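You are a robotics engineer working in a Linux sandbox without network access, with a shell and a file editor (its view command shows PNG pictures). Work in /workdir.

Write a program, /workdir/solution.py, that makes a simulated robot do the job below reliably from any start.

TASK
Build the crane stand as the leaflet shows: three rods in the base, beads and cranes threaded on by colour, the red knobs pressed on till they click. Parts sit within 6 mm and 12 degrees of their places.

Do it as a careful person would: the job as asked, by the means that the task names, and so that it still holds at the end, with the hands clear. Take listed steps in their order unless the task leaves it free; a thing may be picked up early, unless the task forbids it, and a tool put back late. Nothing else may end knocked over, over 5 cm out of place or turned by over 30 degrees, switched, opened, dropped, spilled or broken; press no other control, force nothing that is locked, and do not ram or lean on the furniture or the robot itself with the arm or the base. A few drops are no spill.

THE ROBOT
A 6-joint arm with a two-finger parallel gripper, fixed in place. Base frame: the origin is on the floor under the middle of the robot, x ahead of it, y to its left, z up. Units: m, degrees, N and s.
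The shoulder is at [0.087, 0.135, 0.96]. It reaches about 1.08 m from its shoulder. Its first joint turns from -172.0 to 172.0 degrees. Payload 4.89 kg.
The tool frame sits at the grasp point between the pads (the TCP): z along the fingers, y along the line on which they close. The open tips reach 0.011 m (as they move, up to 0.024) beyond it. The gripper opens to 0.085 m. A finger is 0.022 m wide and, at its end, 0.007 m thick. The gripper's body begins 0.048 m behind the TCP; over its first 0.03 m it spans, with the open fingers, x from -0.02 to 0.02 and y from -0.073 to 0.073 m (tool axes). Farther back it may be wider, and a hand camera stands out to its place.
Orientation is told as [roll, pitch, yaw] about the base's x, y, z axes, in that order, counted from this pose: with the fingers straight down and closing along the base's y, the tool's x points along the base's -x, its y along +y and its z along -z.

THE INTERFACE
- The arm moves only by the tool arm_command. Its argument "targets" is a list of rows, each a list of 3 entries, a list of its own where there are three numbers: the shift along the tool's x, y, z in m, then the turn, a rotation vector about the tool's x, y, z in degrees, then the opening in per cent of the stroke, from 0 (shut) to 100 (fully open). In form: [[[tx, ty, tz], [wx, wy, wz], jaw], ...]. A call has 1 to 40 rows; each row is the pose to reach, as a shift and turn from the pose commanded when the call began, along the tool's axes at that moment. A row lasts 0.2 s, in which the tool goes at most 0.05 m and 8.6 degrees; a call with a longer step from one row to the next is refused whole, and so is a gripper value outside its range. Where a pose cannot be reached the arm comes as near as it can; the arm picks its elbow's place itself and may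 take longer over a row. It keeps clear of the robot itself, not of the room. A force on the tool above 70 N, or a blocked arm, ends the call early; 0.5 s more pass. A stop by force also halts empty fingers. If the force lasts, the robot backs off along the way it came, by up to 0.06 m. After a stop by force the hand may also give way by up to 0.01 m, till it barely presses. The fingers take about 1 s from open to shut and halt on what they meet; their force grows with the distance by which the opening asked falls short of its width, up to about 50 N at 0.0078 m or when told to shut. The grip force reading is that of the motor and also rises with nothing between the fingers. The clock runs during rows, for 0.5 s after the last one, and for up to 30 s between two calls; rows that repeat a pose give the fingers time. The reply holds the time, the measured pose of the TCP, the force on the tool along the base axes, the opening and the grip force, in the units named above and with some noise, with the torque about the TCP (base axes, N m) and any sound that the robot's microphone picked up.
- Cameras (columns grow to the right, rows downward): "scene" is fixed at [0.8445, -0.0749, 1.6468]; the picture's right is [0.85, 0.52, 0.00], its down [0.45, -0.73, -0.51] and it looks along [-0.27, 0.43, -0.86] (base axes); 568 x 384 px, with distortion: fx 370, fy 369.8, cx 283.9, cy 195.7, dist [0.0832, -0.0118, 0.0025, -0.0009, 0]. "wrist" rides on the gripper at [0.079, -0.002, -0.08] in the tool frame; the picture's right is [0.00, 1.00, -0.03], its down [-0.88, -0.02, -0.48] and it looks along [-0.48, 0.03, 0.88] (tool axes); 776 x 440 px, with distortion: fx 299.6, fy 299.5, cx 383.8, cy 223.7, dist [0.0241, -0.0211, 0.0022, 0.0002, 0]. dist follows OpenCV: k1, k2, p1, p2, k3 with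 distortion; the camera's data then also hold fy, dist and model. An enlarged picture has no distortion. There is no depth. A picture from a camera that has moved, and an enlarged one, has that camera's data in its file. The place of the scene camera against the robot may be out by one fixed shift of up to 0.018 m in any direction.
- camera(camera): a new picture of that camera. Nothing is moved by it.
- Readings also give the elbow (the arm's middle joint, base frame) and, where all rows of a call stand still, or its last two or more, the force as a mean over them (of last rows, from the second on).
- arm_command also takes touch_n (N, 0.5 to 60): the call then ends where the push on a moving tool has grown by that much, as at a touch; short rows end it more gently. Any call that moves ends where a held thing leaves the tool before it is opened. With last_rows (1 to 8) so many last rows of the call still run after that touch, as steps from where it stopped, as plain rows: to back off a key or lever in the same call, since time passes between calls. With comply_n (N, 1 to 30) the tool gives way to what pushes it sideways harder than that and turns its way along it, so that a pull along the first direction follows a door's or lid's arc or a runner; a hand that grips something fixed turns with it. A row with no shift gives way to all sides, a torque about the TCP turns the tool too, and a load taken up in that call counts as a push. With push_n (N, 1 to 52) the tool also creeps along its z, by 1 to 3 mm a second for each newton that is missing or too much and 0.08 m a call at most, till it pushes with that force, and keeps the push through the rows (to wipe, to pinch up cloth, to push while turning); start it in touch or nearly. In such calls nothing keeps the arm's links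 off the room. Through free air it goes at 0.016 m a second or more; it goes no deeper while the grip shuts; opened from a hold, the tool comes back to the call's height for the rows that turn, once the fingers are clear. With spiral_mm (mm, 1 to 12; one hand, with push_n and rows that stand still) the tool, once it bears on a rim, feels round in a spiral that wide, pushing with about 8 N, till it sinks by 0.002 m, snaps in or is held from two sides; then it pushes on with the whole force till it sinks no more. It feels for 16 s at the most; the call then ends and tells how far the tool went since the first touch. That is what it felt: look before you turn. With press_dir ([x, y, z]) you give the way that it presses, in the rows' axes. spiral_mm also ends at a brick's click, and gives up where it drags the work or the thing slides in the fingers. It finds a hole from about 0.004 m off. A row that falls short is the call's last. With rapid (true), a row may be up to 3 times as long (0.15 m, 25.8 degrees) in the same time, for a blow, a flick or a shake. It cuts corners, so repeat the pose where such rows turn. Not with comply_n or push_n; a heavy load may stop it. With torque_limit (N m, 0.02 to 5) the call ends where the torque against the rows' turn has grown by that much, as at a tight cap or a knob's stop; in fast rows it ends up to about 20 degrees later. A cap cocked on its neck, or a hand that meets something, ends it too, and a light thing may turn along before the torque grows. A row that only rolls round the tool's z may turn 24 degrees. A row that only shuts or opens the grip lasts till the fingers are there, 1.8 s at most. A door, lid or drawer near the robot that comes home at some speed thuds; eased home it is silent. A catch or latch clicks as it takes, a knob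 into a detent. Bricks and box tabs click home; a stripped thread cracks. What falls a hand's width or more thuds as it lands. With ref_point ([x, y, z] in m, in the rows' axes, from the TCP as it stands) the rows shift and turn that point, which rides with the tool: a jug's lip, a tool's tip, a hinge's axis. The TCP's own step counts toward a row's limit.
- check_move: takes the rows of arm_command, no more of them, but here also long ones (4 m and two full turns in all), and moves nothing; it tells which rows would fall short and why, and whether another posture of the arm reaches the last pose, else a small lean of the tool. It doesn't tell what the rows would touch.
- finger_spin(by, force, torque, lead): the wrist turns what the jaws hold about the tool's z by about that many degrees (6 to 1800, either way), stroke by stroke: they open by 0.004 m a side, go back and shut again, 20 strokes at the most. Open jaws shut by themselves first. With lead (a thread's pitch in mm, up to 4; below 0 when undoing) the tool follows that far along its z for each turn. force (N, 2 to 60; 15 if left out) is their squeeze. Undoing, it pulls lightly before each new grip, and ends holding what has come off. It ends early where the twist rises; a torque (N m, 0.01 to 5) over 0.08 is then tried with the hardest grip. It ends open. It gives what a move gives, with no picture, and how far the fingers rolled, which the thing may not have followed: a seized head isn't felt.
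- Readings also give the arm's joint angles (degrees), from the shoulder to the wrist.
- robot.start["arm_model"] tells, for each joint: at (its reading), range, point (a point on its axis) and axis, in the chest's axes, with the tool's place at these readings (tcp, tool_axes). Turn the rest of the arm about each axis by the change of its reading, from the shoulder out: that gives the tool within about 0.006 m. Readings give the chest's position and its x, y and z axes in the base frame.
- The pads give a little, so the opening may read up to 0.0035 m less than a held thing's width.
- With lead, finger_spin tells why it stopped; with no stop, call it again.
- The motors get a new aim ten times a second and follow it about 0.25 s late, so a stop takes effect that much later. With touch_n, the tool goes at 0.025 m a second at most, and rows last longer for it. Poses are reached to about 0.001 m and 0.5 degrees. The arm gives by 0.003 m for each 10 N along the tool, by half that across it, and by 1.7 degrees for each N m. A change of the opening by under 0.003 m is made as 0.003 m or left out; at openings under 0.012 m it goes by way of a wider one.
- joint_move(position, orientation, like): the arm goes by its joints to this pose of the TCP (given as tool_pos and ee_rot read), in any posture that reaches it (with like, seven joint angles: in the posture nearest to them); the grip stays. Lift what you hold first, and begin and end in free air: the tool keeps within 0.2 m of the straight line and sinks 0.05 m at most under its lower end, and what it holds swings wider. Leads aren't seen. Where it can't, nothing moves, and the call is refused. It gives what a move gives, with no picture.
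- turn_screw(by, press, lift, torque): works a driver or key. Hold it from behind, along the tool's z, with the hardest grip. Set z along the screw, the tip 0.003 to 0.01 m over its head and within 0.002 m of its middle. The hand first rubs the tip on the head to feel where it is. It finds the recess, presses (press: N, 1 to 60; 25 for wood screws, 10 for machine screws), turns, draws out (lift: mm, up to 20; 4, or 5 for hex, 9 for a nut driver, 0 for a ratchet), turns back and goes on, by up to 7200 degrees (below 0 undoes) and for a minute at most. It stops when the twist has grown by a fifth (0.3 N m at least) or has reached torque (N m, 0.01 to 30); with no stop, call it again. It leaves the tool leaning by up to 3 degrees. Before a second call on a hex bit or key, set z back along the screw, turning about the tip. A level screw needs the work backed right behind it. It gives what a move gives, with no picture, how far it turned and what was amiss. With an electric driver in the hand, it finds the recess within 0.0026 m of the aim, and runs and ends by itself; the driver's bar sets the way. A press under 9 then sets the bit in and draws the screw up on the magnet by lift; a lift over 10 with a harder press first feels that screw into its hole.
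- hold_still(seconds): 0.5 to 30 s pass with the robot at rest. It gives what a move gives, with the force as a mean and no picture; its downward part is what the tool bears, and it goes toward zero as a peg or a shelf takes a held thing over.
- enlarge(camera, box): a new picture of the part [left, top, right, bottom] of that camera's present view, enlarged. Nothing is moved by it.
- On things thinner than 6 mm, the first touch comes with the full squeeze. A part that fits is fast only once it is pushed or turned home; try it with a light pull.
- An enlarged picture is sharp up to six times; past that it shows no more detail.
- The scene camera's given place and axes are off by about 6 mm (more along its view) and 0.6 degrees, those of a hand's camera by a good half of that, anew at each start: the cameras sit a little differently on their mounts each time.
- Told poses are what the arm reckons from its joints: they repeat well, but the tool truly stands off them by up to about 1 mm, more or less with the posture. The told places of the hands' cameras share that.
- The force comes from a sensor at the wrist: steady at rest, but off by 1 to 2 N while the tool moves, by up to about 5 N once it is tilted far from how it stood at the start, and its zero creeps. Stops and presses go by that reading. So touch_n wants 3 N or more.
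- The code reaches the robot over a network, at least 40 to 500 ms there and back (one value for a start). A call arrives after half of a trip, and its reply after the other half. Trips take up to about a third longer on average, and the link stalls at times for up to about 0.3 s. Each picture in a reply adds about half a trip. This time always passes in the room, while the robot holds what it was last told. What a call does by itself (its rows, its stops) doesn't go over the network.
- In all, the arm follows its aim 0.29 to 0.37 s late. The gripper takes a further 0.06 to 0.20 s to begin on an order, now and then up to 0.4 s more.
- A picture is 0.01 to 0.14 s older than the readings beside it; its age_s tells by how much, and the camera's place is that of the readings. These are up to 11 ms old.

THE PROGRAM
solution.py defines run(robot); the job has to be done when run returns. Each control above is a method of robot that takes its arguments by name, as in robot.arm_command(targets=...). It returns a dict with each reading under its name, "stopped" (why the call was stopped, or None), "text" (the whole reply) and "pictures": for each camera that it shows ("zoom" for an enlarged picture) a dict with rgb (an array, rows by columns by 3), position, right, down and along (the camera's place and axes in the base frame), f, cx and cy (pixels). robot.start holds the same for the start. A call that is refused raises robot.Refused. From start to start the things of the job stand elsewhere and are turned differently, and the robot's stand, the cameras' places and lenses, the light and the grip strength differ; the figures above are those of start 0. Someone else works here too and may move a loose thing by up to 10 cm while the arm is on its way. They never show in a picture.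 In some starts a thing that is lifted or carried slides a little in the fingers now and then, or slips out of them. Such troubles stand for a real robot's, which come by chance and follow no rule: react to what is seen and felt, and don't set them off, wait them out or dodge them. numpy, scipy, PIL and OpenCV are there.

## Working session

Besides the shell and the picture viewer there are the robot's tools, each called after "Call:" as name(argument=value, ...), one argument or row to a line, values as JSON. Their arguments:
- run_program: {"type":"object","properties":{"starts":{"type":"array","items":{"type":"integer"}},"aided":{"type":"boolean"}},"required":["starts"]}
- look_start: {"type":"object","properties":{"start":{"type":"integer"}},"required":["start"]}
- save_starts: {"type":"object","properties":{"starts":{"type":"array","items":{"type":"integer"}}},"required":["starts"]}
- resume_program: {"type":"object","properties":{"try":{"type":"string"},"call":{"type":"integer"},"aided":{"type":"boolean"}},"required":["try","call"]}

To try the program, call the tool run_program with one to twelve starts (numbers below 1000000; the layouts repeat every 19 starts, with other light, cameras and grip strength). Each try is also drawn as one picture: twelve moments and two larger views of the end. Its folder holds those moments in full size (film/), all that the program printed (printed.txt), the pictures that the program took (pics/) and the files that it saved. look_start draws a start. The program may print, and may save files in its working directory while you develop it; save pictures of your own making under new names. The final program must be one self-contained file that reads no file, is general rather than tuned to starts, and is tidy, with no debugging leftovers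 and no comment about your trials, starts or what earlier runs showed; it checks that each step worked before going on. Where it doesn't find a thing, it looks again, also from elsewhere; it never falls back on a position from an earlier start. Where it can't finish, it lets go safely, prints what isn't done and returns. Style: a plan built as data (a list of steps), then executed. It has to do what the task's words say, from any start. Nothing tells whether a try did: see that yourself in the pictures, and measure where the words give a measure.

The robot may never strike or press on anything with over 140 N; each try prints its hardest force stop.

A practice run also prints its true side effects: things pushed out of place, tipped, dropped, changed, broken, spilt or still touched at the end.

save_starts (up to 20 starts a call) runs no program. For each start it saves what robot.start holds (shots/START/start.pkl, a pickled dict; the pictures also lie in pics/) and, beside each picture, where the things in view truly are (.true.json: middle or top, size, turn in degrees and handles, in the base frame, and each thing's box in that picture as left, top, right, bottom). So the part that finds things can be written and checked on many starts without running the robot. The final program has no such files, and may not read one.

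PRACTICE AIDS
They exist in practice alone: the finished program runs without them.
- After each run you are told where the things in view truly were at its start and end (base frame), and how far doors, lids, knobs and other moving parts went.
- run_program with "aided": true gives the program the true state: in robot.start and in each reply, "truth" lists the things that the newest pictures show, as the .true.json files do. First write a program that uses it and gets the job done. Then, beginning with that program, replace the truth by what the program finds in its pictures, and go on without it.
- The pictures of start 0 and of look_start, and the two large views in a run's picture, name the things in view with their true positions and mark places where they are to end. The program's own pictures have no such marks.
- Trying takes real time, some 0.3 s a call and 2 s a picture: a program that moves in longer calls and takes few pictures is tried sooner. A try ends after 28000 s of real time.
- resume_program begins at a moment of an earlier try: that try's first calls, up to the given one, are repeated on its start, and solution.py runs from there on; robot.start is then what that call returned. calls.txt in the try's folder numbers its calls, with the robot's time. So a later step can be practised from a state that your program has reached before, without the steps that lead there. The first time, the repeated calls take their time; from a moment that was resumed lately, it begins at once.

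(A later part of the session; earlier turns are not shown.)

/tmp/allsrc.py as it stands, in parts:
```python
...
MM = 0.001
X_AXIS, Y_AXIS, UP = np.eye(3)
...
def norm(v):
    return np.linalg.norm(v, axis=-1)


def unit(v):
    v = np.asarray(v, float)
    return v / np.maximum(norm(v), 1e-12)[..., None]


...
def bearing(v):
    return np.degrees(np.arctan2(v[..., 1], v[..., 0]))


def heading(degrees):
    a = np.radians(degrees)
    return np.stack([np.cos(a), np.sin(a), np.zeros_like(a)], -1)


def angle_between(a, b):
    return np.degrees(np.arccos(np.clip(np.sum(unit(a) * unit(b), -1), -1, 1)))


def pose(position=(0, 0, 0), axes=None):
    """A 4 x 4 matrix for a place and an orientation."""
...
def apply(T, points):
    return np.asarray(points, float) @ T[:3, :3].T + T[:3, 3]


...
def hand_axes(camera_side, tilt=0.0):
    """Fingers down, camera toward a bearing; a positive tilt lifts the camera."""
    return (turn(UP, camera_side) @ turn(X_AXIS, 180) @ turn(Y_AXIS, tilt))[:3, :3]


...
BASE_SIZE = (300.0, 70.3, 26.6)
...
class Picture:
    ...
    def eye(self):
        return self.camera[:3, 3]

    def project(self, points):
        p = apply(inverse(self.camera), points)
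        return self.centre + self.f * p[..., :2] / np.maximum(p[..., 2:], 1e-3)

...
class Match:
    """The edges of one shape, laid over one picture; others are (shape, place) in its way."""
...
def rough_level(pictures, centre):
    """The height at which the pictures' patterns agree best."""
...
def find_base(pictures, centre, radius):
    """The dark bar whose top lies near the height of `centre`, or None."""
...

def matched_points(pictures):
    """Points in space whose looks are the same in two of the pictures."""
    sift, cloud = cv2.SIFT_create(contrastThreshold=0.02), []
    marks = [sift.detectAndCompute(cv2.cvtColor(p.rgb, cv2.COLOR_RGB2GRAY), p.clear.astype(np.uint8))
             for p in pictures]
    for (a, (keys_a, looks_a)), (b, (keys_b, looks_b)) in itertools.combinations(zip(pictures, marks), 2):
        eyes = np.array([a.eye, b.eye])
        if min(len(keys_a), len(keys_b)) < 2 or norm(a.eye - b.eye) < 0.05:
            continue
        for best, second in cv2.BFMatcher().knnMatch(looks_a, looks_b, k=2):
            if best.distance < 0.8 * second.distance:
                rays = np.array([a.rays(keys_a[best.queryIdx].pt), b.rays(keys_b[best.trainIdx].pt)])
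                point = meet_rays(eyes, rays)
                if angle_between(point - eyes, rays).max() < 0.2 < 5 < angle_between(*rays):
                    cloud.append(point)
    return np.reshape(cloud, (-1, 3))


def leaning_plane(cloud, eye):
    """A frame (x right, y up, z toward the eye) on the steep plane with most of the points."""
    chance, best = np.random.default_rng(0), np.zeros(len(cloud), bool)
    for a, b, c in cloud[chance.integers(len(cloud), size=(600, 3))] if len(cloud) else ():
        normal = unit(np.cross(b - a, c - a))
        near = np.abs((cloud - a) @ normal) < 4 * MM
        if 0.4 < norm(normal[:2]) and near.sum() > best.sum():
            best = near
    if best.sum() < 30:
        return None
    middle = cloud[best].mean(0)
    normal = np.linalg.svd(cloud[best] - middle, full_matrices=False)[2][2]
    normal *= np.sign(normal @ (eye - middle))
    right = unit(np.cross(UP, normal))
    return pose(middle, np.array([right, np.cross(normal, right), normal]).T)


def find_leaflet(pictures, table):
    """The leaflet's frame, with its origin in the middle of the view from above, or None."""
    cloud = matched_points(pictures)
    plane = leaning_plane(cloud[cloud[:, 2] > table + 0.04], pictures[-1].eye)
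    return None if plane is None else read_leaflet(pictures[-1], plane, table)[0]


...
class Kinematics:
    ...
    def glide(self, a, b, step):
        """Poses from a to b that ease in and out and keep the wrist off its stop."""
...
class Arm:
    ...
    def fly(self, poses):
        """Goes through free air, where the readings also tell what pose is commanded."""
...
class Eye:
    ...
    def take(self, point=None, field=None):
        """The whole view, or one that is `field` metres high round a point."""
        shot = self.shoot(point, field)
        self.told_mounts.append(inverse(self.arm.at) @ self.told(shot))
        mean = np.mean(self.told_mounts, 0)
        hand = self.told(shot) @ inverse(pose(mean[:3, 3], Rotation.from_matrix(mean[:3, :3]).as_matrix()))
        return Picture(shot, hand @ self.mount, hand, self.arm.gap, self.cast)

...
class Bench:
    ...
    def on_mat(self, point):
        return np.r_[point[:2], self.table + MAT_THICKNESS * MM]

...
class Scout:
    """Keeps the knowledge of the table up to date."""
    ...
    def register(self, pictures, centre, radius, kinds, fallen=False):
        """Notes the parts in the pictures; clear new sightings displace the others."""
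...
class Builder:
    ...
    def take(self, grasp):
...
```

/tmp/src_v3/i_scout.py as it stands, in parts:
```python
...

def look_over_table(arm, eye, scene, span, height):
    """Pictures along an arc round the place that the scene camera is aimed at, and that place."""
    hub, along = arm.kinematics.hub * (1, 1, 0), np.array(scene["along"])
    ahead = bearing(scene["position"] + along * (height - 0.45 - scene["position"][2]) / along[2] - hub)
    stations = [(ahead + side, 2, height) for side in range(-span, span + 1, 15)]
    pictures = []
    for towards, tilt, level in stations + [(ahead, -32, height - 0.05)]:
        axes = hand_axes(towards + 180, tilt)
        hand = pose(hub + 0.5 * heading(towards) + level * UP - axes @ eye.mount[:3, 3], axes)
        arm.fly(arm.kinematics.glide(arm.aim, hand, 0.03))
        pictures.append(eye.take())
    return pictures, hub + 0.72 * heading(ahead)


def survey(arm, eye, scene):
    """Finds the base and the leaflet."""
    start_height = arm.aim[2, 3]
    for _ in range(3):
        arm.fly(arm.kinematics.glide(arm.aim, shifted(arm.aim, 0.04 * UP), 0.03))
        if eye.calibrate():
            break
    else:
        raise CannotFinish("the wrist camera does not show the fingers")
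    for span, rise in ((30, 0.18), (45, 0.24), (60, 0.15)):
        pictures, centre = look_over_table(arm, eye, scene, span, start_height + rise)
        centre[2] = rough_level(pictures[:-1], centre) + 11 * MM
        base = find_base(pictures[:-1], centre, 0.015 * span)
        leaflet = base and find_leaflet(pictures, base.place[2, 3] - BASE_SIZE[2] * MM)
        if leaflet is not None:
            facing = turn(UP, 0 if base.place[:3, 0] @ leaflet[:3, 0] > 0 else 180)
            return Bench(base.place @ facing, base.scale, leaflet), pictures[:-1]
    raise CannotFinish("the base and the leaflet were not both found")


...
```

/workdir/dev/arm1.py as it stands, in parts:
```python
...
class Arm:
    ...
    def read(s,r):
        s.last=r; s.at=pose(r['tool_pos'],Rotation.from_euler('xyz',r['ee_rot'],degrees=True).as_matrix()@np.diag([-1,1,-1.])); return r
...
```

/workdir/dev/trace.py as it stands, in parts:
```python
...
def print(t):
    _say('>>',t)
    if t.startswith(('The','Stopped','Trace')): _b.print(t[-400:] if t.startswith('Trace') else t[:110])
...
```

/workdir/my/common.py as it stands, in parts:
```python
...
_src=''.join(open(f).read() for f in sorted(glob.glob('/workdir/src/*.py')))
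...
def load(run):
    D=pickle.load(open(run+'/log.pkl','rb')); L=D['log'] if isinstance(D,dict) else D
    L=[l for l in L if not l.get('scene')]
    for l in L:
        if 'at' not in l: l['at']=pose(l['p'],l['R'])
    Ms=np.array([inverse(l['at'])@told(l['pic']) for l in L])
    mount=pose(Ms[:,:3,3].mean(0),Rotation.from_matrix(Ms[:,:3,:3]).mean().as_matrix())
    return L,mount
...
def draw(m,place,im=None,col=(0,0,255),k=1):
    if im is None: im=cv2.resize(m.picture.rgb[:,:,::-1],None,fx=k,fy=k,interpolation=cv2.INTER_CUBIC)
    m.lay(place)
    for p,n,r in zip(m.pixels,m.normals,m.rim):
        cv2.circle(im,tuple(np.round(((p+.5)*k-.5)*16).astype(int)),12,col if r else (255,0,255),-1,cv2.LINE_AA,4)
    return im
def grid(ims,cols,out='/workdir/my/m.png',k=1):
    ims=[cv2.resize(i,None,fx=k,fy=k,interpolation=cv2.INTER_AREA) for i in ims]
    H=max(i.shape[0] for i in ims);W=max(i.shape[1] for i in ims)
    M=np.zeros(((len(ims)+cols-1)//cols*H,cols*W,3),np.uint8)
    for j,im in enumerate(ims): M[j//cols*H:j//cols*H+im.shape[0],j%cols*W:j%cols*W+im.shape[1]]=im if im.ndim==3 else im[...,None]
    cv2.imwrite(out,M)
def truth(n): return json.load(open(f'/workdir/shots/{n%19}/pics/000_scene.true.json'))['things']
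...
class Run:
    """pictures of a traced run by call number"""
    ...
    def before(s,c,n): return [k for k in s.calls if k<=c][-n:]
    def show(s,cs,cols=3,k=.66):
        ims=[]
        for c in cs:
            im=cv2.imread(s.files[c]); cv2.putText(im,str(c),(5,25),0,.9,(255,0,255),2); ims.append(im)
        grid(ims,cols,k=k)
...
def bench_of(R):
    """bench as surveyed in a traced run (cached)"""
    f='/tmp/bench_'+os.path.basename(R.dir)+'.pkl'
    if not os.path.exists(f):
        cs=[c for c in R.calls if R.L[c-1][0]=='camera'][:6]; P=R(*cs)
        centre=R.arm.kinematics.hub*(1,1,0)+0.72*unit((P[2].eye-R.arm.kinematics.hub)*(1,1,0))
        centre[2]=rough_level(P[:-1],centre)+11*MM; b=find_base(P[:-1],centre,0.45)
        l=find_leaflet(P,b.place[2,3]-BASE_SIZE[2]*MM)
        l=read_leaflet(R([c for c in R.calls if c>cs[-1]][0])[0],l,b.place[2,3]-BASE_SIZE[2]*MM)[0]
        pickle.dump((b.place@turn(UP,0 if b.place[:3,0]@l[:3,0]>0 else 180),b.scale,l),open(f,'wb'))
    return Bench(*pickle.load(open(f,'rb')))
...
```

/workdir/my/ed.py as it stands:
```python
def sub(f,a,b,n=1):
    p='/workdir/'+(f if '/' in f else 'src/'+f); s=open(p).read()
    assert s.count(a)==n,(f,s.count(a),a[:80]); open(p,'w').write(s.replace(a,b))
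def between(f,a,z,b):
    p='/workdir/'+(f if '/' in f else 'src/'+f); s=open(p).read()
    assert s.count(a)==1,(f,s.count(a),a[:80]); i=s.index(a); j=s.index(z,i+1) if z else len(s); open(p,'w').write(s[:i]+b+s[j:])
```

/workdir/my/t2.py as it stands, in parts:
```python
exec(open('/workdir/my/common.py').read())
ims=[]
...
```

Call:
run_program(
  starts=[1,8,1006,1014],
  aided=true,
)

```text
start 1: the program ran to its end; ended at 344 s after 172 calls; force stops 0; side effects: crane bead00 was dropped, not set down; picture: runs/019_start1/film.png
truly, at the start (base frame, m): slate crane base middle [0.569, 0.378, 0.748], turned 129.0 degrees; brass rod middle [0.796, 0.257, 0.814], turned -78.0 degrees; white paper bead middle [0.693, 0.158, 0.754], turned -28.0 degrees; small red crane middle [0.411, 0.729, 0.766], turned 39.0 degrees; white paper bead middle [0.732, 0.095, 0.754], turned 114.0 degrees; small blue crane middle [0.333, 0.667, 0.766], turned 39.0 degrees; brass rod middle [0.811, 0.234, 0.814], turned 96.0 degrees; white paper bead middle [0.746, -0.002, 0.754], turned -127.0 degrees; small yellow crane middle [0.407, 0.575, 0.766], turned 39.0 degrees; white paper bead middle [0.764, 0.188, 0.754], turned 160.0 degrees; small orange crane middle [0.329, 0.512, 0.766], turned 39.0 degrees; brass rod middle [0.875, 0.177, 0.814], turned -148.0 degrees; white paper bead middle [0.626, 0.066, 0.754], turned 83.0 degrees; small green crane middle [0.255, 0.604, 0.766], turned 39.0 degrees; white paper bead middle [0.795, 0.081, 0.754], turned 90.0 degrees; small purple crane middle [0.485, 0.637, 0.766], turned 39.0 degrees
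truly, at the end (base frame, m): slate crane base middle [0.569, 0.378, 0.748], turned 129.0 degrees; brass rod middle [0.593, 0.308, 0.764], turned -111.0 degrees; white paper bead middle [0.697, 0.15, 0.749], turned -144.0 degrees; small red crane middle [0.411, 0.729, 0.766], turned 39.0 degrees; white paper bead middle [0.633, 0.339, 0.769], turned -157.0 degrees; small blue crane middle [0.333, 0.667, 0.766], turned 39.0 degrees; brass rod middle [0.653, 0.39, 0.737], turned -136.0 degrees; white paper bead middle [0.502, 0.407, 0.774], turned -85.0 degrees; white paper bead middle [0.69, 0.228, 0.747], turned -176.0 degrees; small orange crane middle [0.329, 0.512, 0.766], turned 39.0 degrees; brass rod middle [0.503, 0.46, 0.764], turned -127.0 degrees; white paper bead middle [0.563, 0.392, 0.769], turned 33.0 degrees; small green crane middle [0.255, 0.604, 0.766], turned 39.0 degrees; white paper bead middle [0.578, 0.367, 0.769], turned -149.0 degrees; small purple crane middle [0.485, 0.637, 0.766], turned 39.0 degrees; red end knob middle [0.656, 0.409, 0.743], turned 148.0 degrees

start 8: the program ran to its end; ended at 344 s after 169 calls; force stops 0; side effects: crane bead11 was dropped, not set down; picture: runs/019_start8/film.png
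truly, at the start (base frame, m): slate crane base middle [0.583, 0.466, 0.757], turned -39.0 degrees; brass rod middle [0.823, 0.335, 0.821], turned -83.0 degrees; white paper bead middle [0.746, 0.243, 0.764], turned -69.0 degrees; small red crane middle [0.391, 0.788, 0.774], turned 49.0 degrees; white paper bead middle [0.714, 0.209, 0.764], turned -103.0 degrees; small green crane middle [0.181, 0.67, 0.767], turned 120.0 degrees; brass rod middle [0.852, 0.302, 0.821], turned -34.0 degrees; white paper bead middle [0.82, 0.165, 0.764], turned -75.0 degrees; small yellow crane middle [0.414, 0.642, 0.774], turned 49.0 degrees; white paper bead middle [0.785, 0.299, 0.764], turned -171.0 degrees; small blue crane middle [0.329, 0.715, 0.774], turned 49.0 degrees; brass rod middle [0.905, 0.292, 0.821], turned -27.0 degrees; white paper bead middle [0.871, 0.158, 0.764], turned 27.0 degrees; small orange crane middle [0.352, 0.569, 0.774], turned 49.0 degrees; white paper bead middle [0.851, 0.228, 0.764], turned 48.0 degrees; small purple crane middle [0.477, 0.715, 0.774], turned 49.0 degrees
truly, at the end (base frame, m): slate crane base middle [0.583, 0.466, 0.757], turned -39.0 degrees; brass rod middle [0.464, 0.553, 0.772], turned -132.0 degrees; white paper bead middle [0.735, 0.306, 0.759], turned -26.0 degrees; small red crane middle [0.391, 0.788, 0.774], turned 49.0 degrees; white paper bead middle [0.722, 0.302, 0.751], turned 163.0 degrees; small green crane middle [0.181, 0.67, 0.767], turned 120.0 degrees; brass rod middle [0.574, 0.506, 0.773], turned 58.0 degrees; white paper bead middle [0.608, 0.426, 0.783], turned -9.0 degrees; small yellow crane middle [0.414, 0.642, 0.774], turned 49.0 degrees; white paper bead middle [0.687, 0.375, 0.783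], turned -163.0 degrees; small blue crane middle [0.329, 0.715, 0.774], turned 49.0 degrees; brass rod middle [0.698, 0.357, 0.769], turned 5.0 degrees; white paper bead middle [0.585, 0.598, 0.751], turned 15.0 degrees; small orange crane middle [0.352, 0.569, 0.774], turned 49.0 degrees; white paper bead middle [0.516, 0.431, 0.751], turned -108.0 degrees; small purple crane middle [0.477, 0.715, 0.774], turned 49.0 degrees

start 1006: the program ran to its end; ended at 357 s after 186 calls; force stops 0; side effects: crane bead11 was dropped, not set down; picture: runs/019_start1006/film.png
truly, at the start (base frame, m): slate crane base middle [0.691, 0.451, 0.754], turned -88.0 degrees; brass rod middle [0.921, 0.334, 0.818], turned -56.0 degrees; white paper bead middle [0.753, 0.24, 0.753], turned 99.0 degrees; small red crane middle [0.513, 0.79, 0.772], turned 49.0 degrees; white paper bead middle [0.839, 0.321, 0.753], turned 157.0 degrees; small blue crane middle [0.449, 0.718, 0.772], turned 49.0 degrees; brass rod middle [0.955, 0.306, 0.818], turned 47.0 degrees; white paper bead middle [0.856, 0.194, 0.761], turned 94.0 degrees; small yellow crane middle [0.535, 0.644, 0.772], turned 49.0 degrees; white paper bead middle [0.844, 0.226, 0.761], turned 46.0 degrees; small orange crane middle [0.471, 0.571, 0.772], turned 49.0 degrees; brass rod middle [1.006, 0.219, 0.818], turned 173.0 degrees; white paper bead middle [0.75, 0.164, 0.761], turned -38.0 degrees; white paper bead middle [0.807, 0.136, 0.761], turned 87.0 degrees; small purple crane middle [0.598, 0.716, 0.772], turned 49.0 degrees; red end knob middle [0.935, 0.094, 0.758], turned 139.0 degrees
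truly, at the end (base frame, m): slate crane base middle [0.691, 0.451, 0.754], turned -88.0 degrees; brass rod middle [0.73, 0.498, 0.767], turned 59.0 degrees; white paper bead middle [0.739, 0.316, 0.753], turned 98.0 degrees; small red crane middle [0.513, 0.79, 0.772], turned 49.0 degrees; white paper bead middle [0.768, 0.386, 0.748], turned -154.0 degrees; small blue crane middle [0.449, 0.718, 0.772], turned 49.0 degrees; brass rod middle [0.728, 0.425, 0.769], turned 83.0 degrees; white paper bead middle [0.799, 0.271, 0.752], turned 66.0 degrees; small yellow crane middle [0.535, 0.644, 0.772], turned 49.0 degrees; white paper bead middle [0.715, 0.36, 0.78], turned 74.0 degrees; small orange crane middle [0.471, 0.571, 0.772], turned 49.0 degrees; brass rod middle [0.769, 0.348, 0.744], turned -148.0 degrees; white paper bead middle [0.768, 0.451, 0.748], turned 93.0 degrees; small green crane middle [0.318, 0.693, 0.766], turned 165.0 degrees; white paper bead middle [0.747, 0.478, 0.753], turned 78.0 degrees; small purple crane middle [0.598, 0.716, 0.772], turned 49.0 degrees

start 1014: the program ran to its end; ended at 439 s after 183 calls; force stops 0; side effects: crane bead02 was dropped, not set down; picture: runs/019_start1014/film.png
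truly, at the start (base frame, m): slate crane base middle [0.521, 0.347, 0.748], turned -135.0 degrees; brass rod middle [0.839, 0.204, 0.814], turned 60.0 degrees; white paper bead middle [0.672, 0.143, 0.747], turned 89.0 degrees; small red crane middle [0.455, 0.74, 0.758], turned -179.0 degrees; white paper bead middle [0.746, -0.037, 0.755], turned 53.0 degrees; small blue crane middle [0.325, 0.581, 0.766], turned 45.0 degrees; brass rod middle [0.852, 0.174, 0.814], turned -116.0 degrees; white paper bead middle [0.757, 0.038, 0.755], turned 176.0 degrees; small yellow crane middle [0.406, 0.498, 0.766], turned 45.0 degrees; white paper bead middle [0.812, 0.127, 0.755], turned -26.0 degrees; small orange crane middle [0.336, 0.429, 0.766], turned 45.0 degrees; brass rod middle [0.904, 0.172, 0.814], turned -45.0 degrees; white paper bead middle [0.89, 0.06, 0.755], turned 9.0 degrees; small purple crane middle [0.477, 0.568, 0.766], turned 45.0 degrees; white paper bead middle [0.887, 0.097, 0.755], turned 21.0 degrees; small green crane middle [0.255, 0.512, 0.766], turned 45.0 degrees
truly, at the end (base frame, m): slate crane base middle [0.521, 0.347, 0.748], turned -135.0 degrees; brass rod middle [0.555, 0.245, 0.738], turned -77.0 degrees; white paper bead middle [0.546, 0.297, 0.742], turned -132.0 degrees; small red crane middle [0.455, 0.74, 0.758], turned -179.0 degrees; white paper bead middle [0.515, 0.181, 0.747], turned 101.0 degrees; small blue crane middle [0.325, 0.581, 0.766], turned 45.0 degrees; brass rod middle [0.426, 0.371, 0.756], turned -144.0 degrees; white paper bead middle [0.526, 0.256, 0.742], turned 50.0 degrees; small yellow crane middle [0.406, 0.498, 0.766], turned 45.0 degrees; white paper bead middle [0.608, 0.295, 0.742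], turned 39.0 degrees; small orange crane middle [0.336, 0.429, 0.766], turned 45.0 degrees; brass rod middle [0.651, 0.322, 0.738], turned -132.0 degrees; white paper bead middle [0.656, 0.337, 0.742], turned -136.0 degrees; small purple crane middle [0.477, 0.568, 0.766], turned 45.0 degrees; white paper bead middle [0.887, 0.097, 0.755], turned 21.0 degrees; small green crane middle [0.255, 0.512, 0.766], turned 45.0 degrees
```

```bash
cd /workdir/my && cat >> common.py <<'E'

def fallen_sets(pattern='019_*'):
    import re
    for d in sorted(glob.glob('/workdir/runs/'+pattern)):
        R=Run(d); bench=bench_of(R)
        for m in re.finditer(r'\[(\d+) \d+s\] register \[(.*?)\]',open(d+'/trace.txt').read()):
            if ',' in m[2]: yield os.path.basename(d),bench,R(*R.before(int(m[1]),3)),np.array(eval(m[2]))
        if '018_' in d: yield os.path.basename(d),bench,R(*R.calls[-3:]),bench.on_mat(bench.base[:3,3])
E
python -c "
exec(open('common.py').read())
grid([P[1].rgb[:,:,::-1] for n,b,P,c in fallen_sets()][::2],2,k=1.15)
T=pickle.load(open('/workdir/runs/019_start1/truth.pkl','rb')); print(len(T),T[1])
"
```

```text
Traceback (most recent call last):
  File "<string>", line 3, in <module>
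    grid([P[1].rgb[:,:,::-1] for n,b,P,c in fallen_sets()][::2],2,k=1.15)
                                            ~~~~~~~~~~~^^
  File "<string>", line 125, in fallen_sets
  File "<string>", line 107, in bench_of
  File "/tmp/allsrc.py", line 665, in read_leaflet
    grid = apply(plane, level_grid(np.zeros(3), 0.34, MM))
  File "/tmp/allsrc.py", line 84, in apply
    return np.asarray(points, float) @ T[:3, :3].T + T[:3, 3]
                                       ~^^^^^^^^
TypeError: 'NoneType' object is not subscriptable
```

View /workdir/my/m.png

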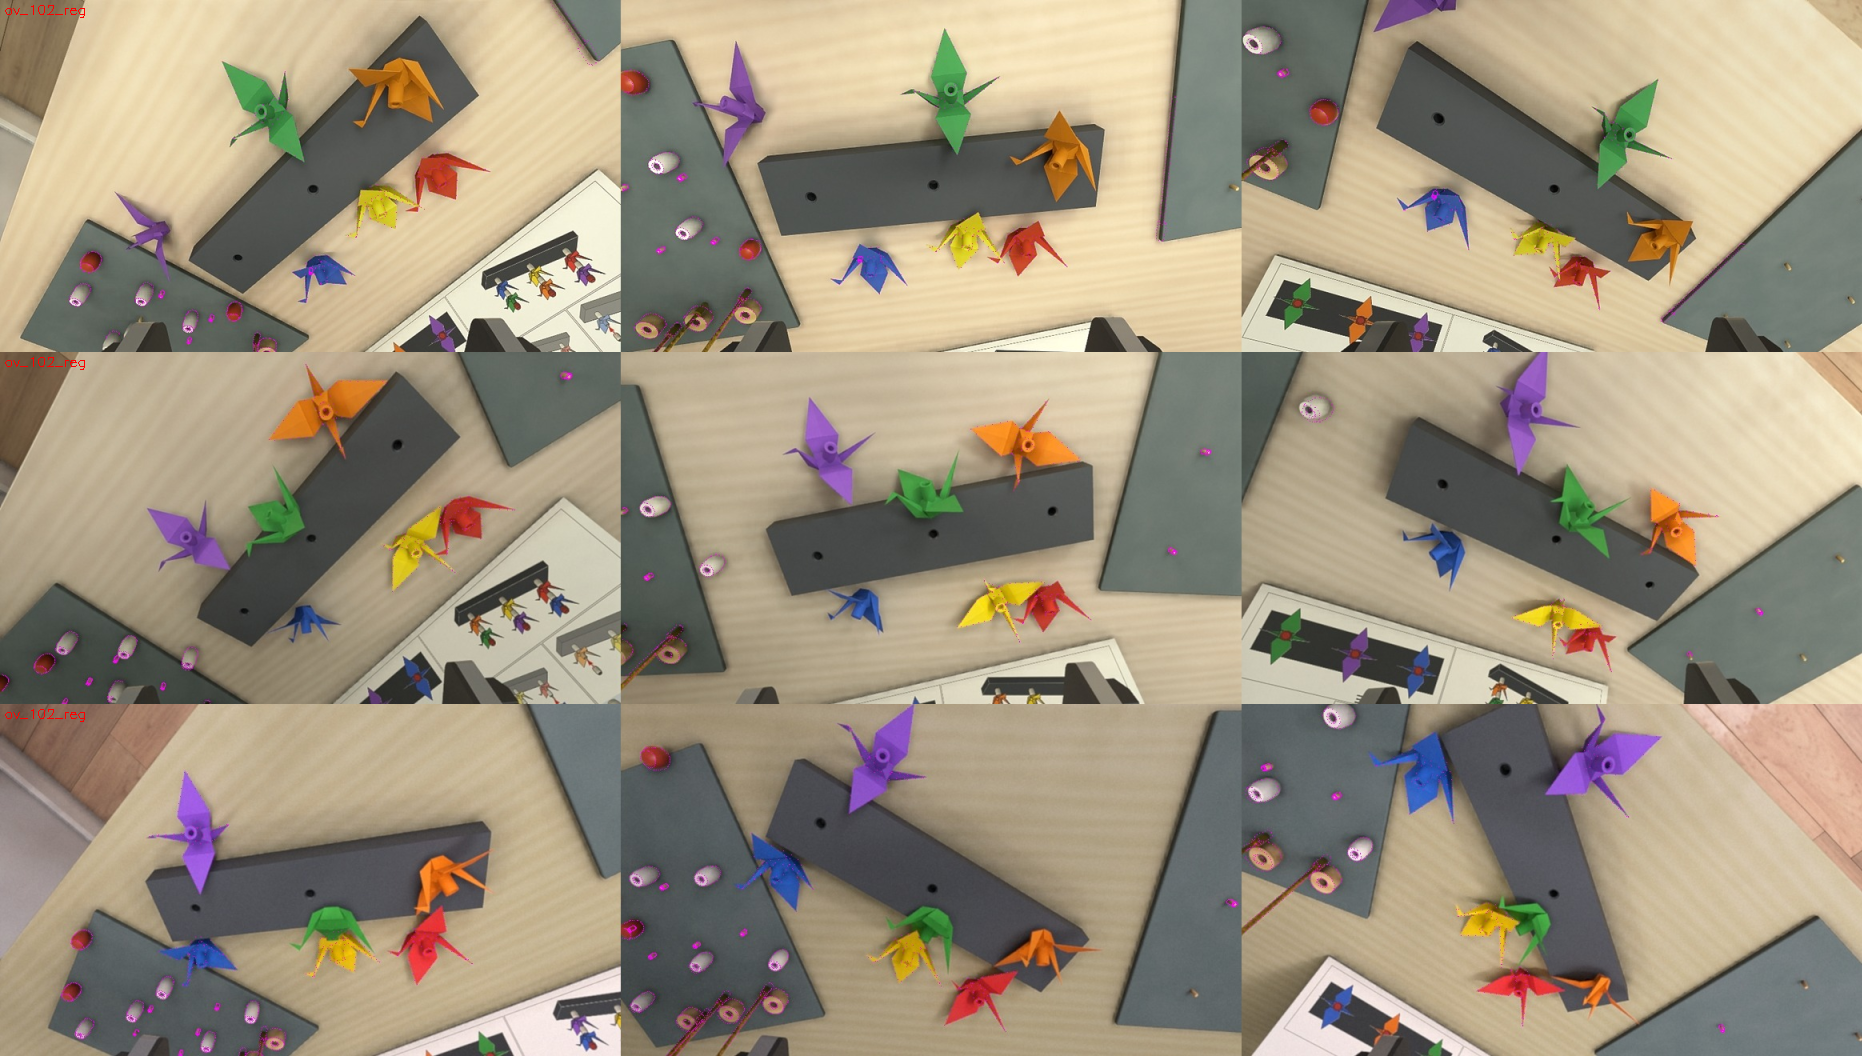

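```bash
cd /workdir/my && for r in 1 8 1006 1014; do head -5 ../runs/019_start$r/trace.txt | cut -c1-150; done; ls /tmp/bench_019*; ls ../runs/019_start1014/pics | head -20 | tr '\n' ' '
```

```text
[5 1s] pads score 0.70/0.51 at [ 0.17  0.7  -3.68] lean 0.1 yaw -0.2 [ 0.04 -0.06 -0.16]
[17 3s] base score 0.99/0.98 at [571.48 378.57 759.23] lean 0.0 yaw 128.5 1.0365766931606317
[17 24s] register [0.57 0.38 0.74] rod0 bea6 kno3 rin3 peg0 red1 ora1 yel1 gre1 blu1 pur1
[23 36s] register [0.77 0.14 0.74] rod3 bea6 kno3 rin3 peg4 red1 ora1 yel1 gre1 blu1 pur1
[28 37s]     shape score 0.82/0.79 at [875.71 178.62 885.68] lean 0.2 yaw 0.0 moved [-0.27  0.06  1.41]
[5 1s] pads score 0.78/0.70 at [-0.73 -0.96 -2.91] lean 0.2 yaw -0.2 [ 0.21  0.11 -0.23]
[17 3s] base score 0.97/0.90 at [584.01 465.27 769.02] lean 0.0 yaw 140.9 0.9868375316041201
[17 21s] register [0.58 0.47 0.75] rod0 bea6 kno3 rin3 peg0 red1 ora1 yel1 gre1 blu1 pur1
[23 33s] register [0.81 0.23 0.75] rod3 bea6 kno3 rin3 peg6 red1 ora1 yel1 gre1 blu1 pur1
[28 33s]     shape score 0.84/0.82 at [823.43 334.71 889.39] lean 0.2 yaw -0.0 moved [-0.09 -0.04  0.98]
[5 1s] pads score 0.90/0.86 at [-0.4   3.05  3.77] lean 0.0 yaw 0.0 [-0.    0.04  0.04]
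[17 3s] base score 0.95/0.90 at [691.73 451.48 765.91] lean 0.0 yaw 92.1 0.9864174145597889
[33 7s] base score 0.91/0.74 at [692.35 452.89 764.98] lean 0.0 yaw 92.0 0.9912421980043098
[33 27s] register [0.69 0.45 0.75] rod0 bea6 kno3 rin3 peg0 red1 ora1 yel1 gre1* blu1 pur1
[39 39s] register [0.87 0.21 0.75] rod3 bea6 kno3 rin3 peg6 red1 ora1 yel1 gre1* blu1 pur1
[5 1s] pads score 0.92/0.86 at [ 0.74  2.2  -1.63] lean 0.1 yaw -0.0 [-0.01  0.07 -0.01]
[17 3s] base score 0.93/0.74 at [519.94 346.76 763.07] lean 0.0 yaw 44.9 1.011750957577015
[17 22s] register [0.52 0.35 0.74] rod0 bea6 kno3 rin3 peg0 red1 ora1 yel1 gre1 blu1 pur1
[23 34s] register [0.81 0.1  0.74] rod3 bea6 kno3 rin3 peg7 red1 ora1 yel1 gre1 blu1 pur1
[28 35s]     shape score 0.82/0.81 at [852.37 173.71 884.38] lean 0.3 yaw 0.0 moved [ 0.22  0.01 -0.92]
/tmp/bench_019_start1.pkl
000_scene.json 000_scene.png 000_wrist.json 000_wrist.png 003_zoom.json 003_zoom.png 006_zoom.json 006_zoom.png 008_wrist.json 008_wrist.png 011_wrist.json 011_wrist.png 013_wrist.json 013_wrist.png 015_wrist.json 015_wrist.png 018_wrist.json 018_wrist.png 020_wrist.json 020_wrist.png 
```

```bash
cd /workdir/my && cat > t_sift.py <<'E'
exec(open('common.py').read())
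def count(P,table):
    cloud=matched_points(P); cloud=cloud[cloud[:,2]>table+0.04]; ch=np.random.default_rng(0); best=0
    for a,b,c in cloud[ch.integers(len(cloud),size=(600,3))]:
        n=unit(np.cross(b-a,c-a))
        if norm(n[:2])>.4: best=max(best,(np.abs((cloud-a)@n)<.004).sum())
    return int(best),len(cloud)
for d in sorted(glob.glob('/workdir/runs/01[79]_*')):
    R=Run(d); cs=[c for c in R.calls if R.L[c-1][0]=='camera'][:6]; P=R(*cs)
    a=count(P,0.74); m=np.mean([p.rgb.mean() for p in P])
    for p in P: p.rgb=np.clip(p.rgb*(235/np.percentile(p.rgb.mean(2),98)),0,255).astype(np.uint8)
    print(d[-13:],'%.0f'%m,a,count(P,0.74))
Run('/workdir/runs/019_start1006').show([7,9,11,13,15,17],3,.7)
E
python t_sift.py
```

```text
017_start1004 127 (162, 300) (166, 295)
017_start1006 107 (24, 73) (25, 72)
017_start1011 142 (206, 303) (209, 327)
017_start1014 141 (287, 345) (281, 345)
017_start1015 142 (199, 273) (193, 268)
017_start1017 136 (127, 216) (125, 207)
017_start1018 176 (236, 372) (237, 365)
017_start1019 131 (293, 382) (285, 396)
s/017_start18 156 (212, 305) (209, 310)
s/017_start26 134 (431, 580) (419, 582)
ns/017_start3 131 (164, 250) (175, 253)
s/017_start35 133 (169, 219) (173, 228)
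ns/019_start1 131 (109, 171) (107, 165)
019_start1006 107 (20, 60) (19, 52)
019_start1014 141 (280, 329) (291, 333)
ns/019_start8 134 (153, 204) (147, 206)
```

View /workdir/my/m.png

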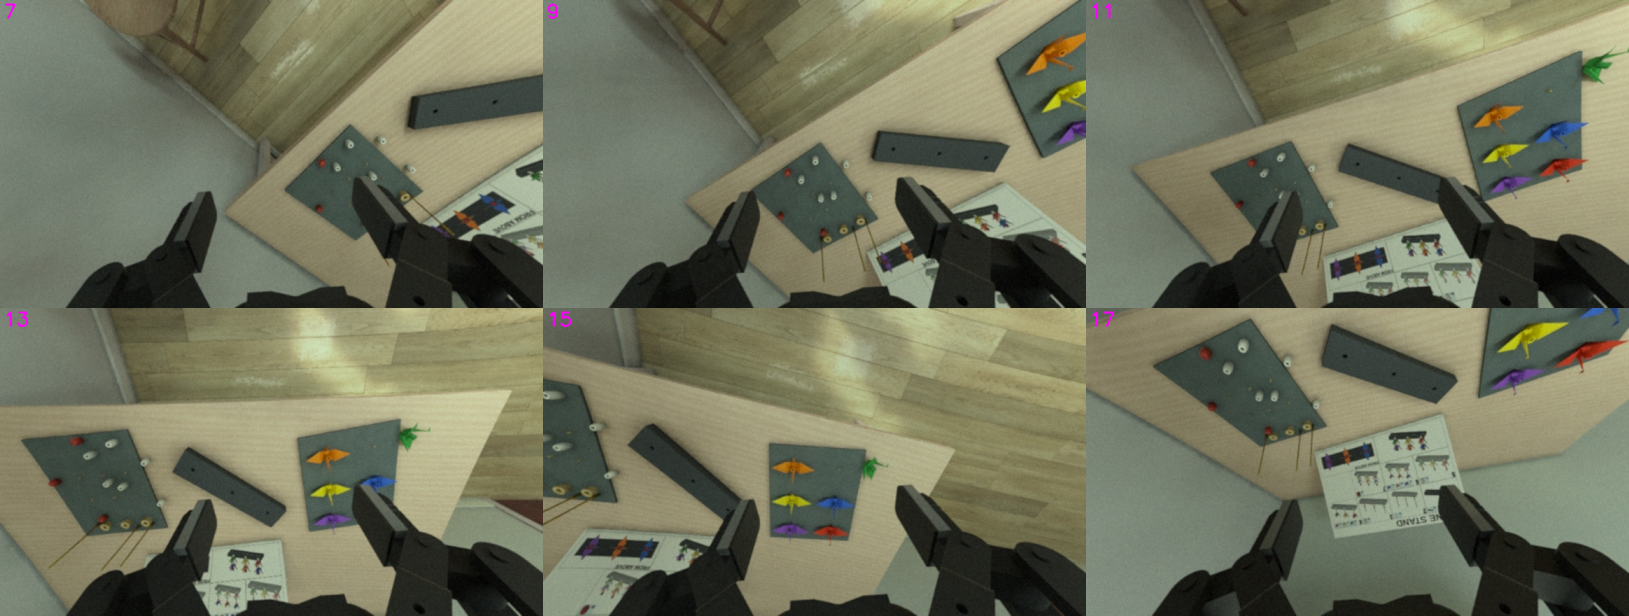

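```bash
cd /workdir/my && cat > t_sift.py <<'E'
exec(open('common.py').read())
def count(P,table):
    cloud=matched_points(P); cloud=cloud[cloud[:,2]>table+0.04]; ch=np.random.default_rng(0); best=0
    for a,b,c in cloud[ch.integers(len(cloud),size=(600,3))]:
        n=unit(np.cross(b-a,c-a))
        if norm(n[:2])>.4: best=max(best,(np.abs((cloud-a)@n)<.004).sum())
    return int(best),len(cloud)
s=_src[_src.index('def matched_points'):_src.index('def leaning_plane')]
for d in ['017_start1006','019_start1006','019_start1','017_start1017','017_start26']:
    R=Run('/workdir/runs/'+d); cs=[c for c in R.calls if R.L[c-1][0]=='camera'][:6]; P=R(*cs); o=[]
    for tol in (0.2,0.35,0.5):
        exec(s.replace('< 0.2 < 5','< %g < 5'%tol)); o.append(count(P,.74))
    print(d,o)
E
python t_sift.py
```

```text
017_start1006 [(24, 73), (24, 86), (21, 95)]
019_start1006 [(20, 60), (21, 74), (20, 83)]
019_start1 [(109, 171), (109, 194), (108, 215)]
017_start1017 [(127, 216), (126, 230), (127, 244)]
017_start26 [(431, 580), (437, 604), (438, 622)]
```

```bash
cd /workdir/my && python - <<'E'
from ed import *
between('i_scout.py','def look_over_table','def survey','''def look_over_table(arm, eye, scene, span, height):
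    """Pictures along an arc round the place that the scene camera is aimed at, two more
    that look out over it, and that place."""
    hub, along = arm.kinematics.hub * (1, 1, 0), np.array(scene["along"])
    aimed_at = scene["position"] + along * (height - 0.45 - scene["position"][2]) / along[2]
    ahead = bearing(aimed_at - hub)

    def picture(side, tilt, level):
        axes = hand_axes(ahead + side + 180, tilt)
        camera = hub + 0.5 * heading(ahead + side) + level * UP
        arm.fly(arm.kinematics.glide(arm.aim, pose(camera - axes @ eye.mount[:3, 3], axes), 0.03))
        return eye.take()

    return ([picture(side, 2, height) for side in range(-span, span + 1, 15)],
            [picture(side, -32, height - 0.05) for side in (16, 0)], hub + 0.72 * heading(ahead))


''')
between('i_scout.py','        pictures, centre = look_over_table','        if leaflet is not None','''        overview, outward, centre = look_over_table(arm, eye, scene, span, start_height + rise)
        centre[2] = rough_level(overview, centre) + 11 * MM
        base = find_base(overview, centre, 0.015 * span)
        leaflet = base and find_leaflet(overview + outward, base.place[2, 3] - BASE_SIZE[2] * MM)
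''')
sub('i_scout.py','leaflet), pictures[:-1]','leaflet), overview')
between('my/common.py','        l=find_leaflet(P,b.place','        pickle.dump((b.place@turn','''        exec(_src[_src.index('def leaning_plane'):_src.index('def find_leaflet')].replace('< 30','< 15'),globals())
        l=find_leaflet(P,b.place[2,3]-BASE_SIZE[2]*MM)
''')
E
python -c "
exec(open('common.py').read())
grid([P[1].rgb[:,:,::-1] for n,b,P,c in fallen_sets()][::2],2,k=1.15)
T=pickle.load(open('/workdir/runs/019_start1/truth.pkl','rb')); print(len(T),T[1])
"
```

```text
16 {'name': 'brass rod', 'centre': [0.593, 0.308, 0.764], 'size': [0.008, 0.008, 0.145], 'yaw': -111.0, 'tilt': 91, 'foot_top_z': [0.757, 0.77]}
```

View /workdir/my/m.png

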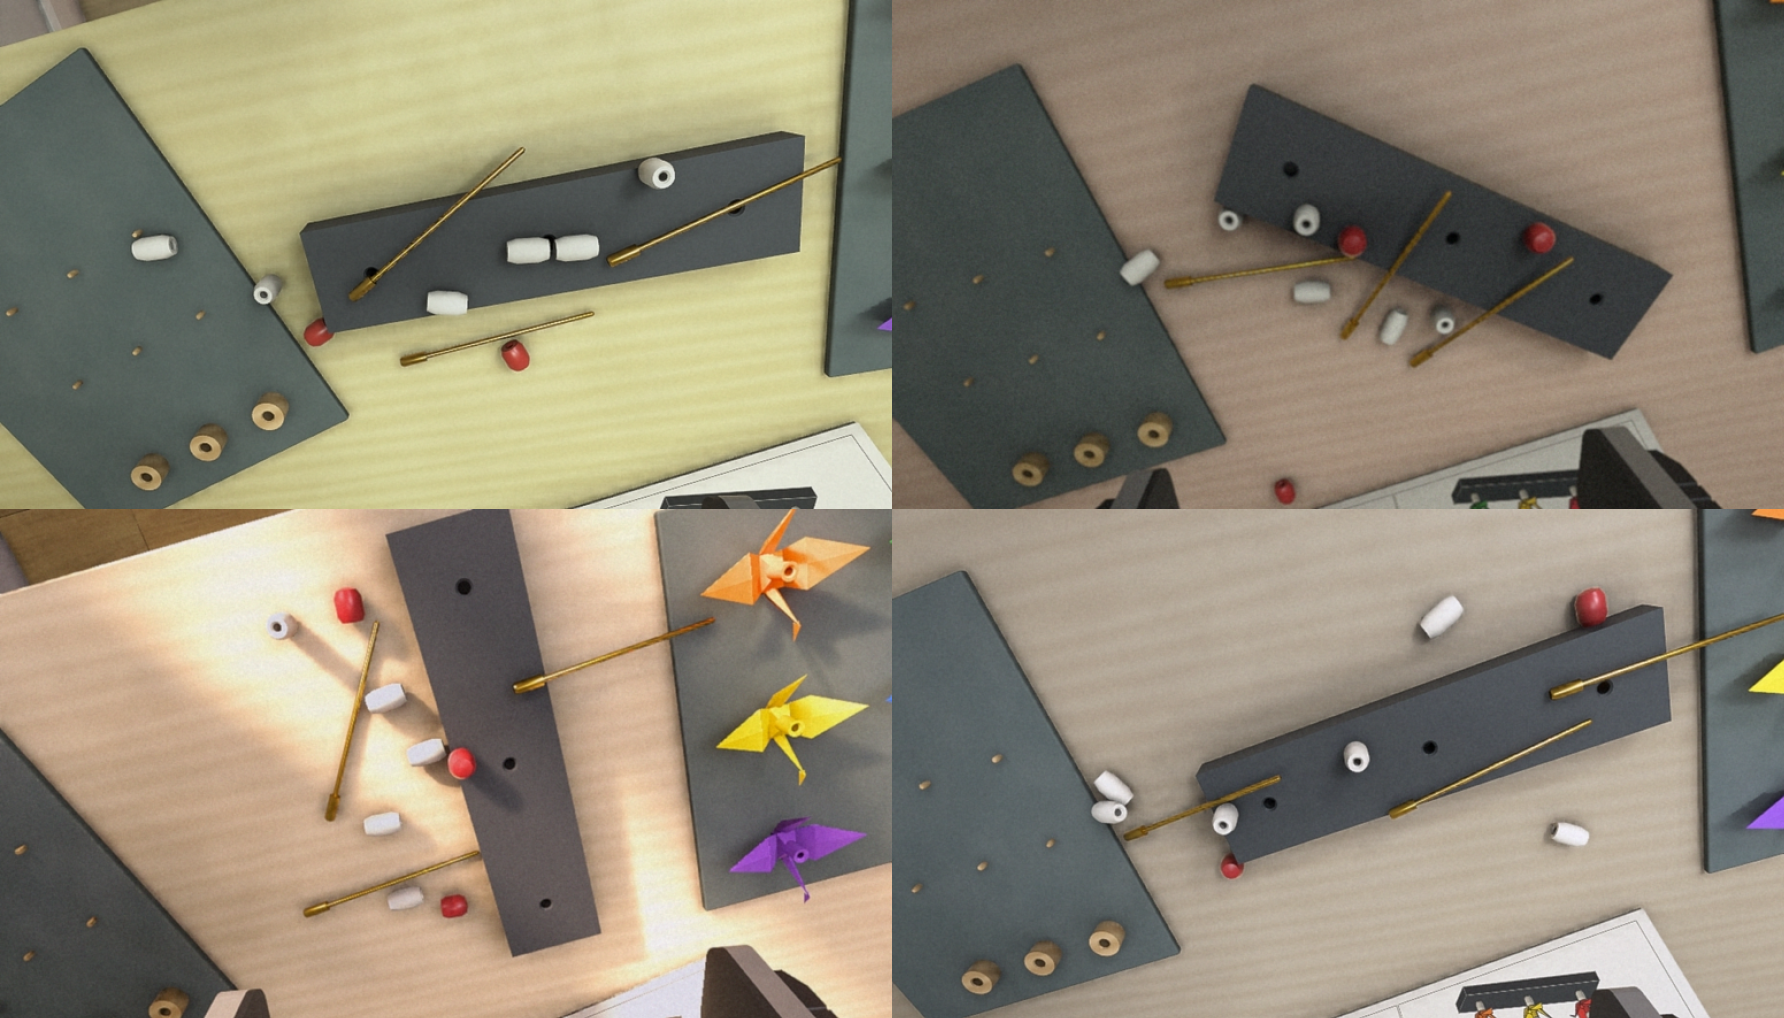

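```bash
cd /workdir/my && cat > t_fall.py <<'E'
exec(open('common.py').read())
kinds=sys.argv[1].split(','); ims=[]
for name,bench,P,c in fallen_sets(sys.argv[2] if len(sys.argv)>2 else '019_*'):
    class Pl: arm=eye=None
    Pl.bench=bench; bench.loose=[]; s=Scout(Pl); t=time.process_time()
    s.register(P,c,0.22,kinds,True)
    if 'bench.base[:3, 3], 0.16' in _src: s.register(P,bench.base[:3,3],0.16,kinds,True)
    print(name,'%.0fs'%(time.process_time()-t),' '.join('%s%s%d/%d'%(p.sort.name[0],'' if p.sure else '?',angle_between(p.place[:3,2],UP),(p.lowest-bench.table)*1000) for p in bench.loose))
    im=P[1].rgb[:,:,::-1].copy()
    for p in bench.loose:
        a,b=P[1].project(apply(p.place,[0*UP,p.sort.length*UP])).round().astype(int)
        draw(Match(p.sort.shape,P[1]),p.place,im,(255,0,255)); cv2.arrowedLine(im,tuple(a.tolist()),tuple(b.tolist()),(0,255,0) if p.sure else (255,0,0),1,cv2.LINE_AA)
    ims.append(im)
grid(ims,2 if len(ims)<9 else 3,k=float(os.environ.get('K',.85)))
E
python t_fall.py rod,bead,knob
```

```text
019_start1 13s r89/29 r86/0 r86/29 b0/30 b89/30 b92/29 b90/29 b0/11 b91/10 k85/2 k79/4
019_start1 15s r89/29 r86/1 r91/28 b0/29 b90/30 b91/29 b88/29 b0/14 b91/9 k85/3 k?91/2
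019_start1006 13s r68/3 r69/3 r94/-5 b0/30 b0/4 b0/3 b101/6 b111/5 b?81/2 k0/29 k0/29 k88/3
019_start1006 13s r68/4 r68/3 r88/0 b0/29 b0/3 b0/3 b89/4 b109/4 b?97/6 k0/28 k0/28 k89/3
019_start1014 16s r88/-2 r97/9 r87/-6 b81/0 b87/-2 b93/0 b88/-2 b0/-1 b?82/-8 k85/-2 k93/-1 k0/24
019_start1014 15s r91/-1 r85/-1 r99/7 b89/-1 b94/0 b87/-1 b86/-1 b0/-1 k91/-2 k0/25
019_start8 14s r71/1 r88/27 r90/26 b0/28 b0/28 b87/1 b88/0 b85/2 b?98/0 k99/2 k0/0 k?90/-9
019_start8 13s r71/-2 r91/26 r88/26 b0/28 b0/28 b90/0 b91/0 b94/2 b?86/2 k0/0 k?0/-2
```

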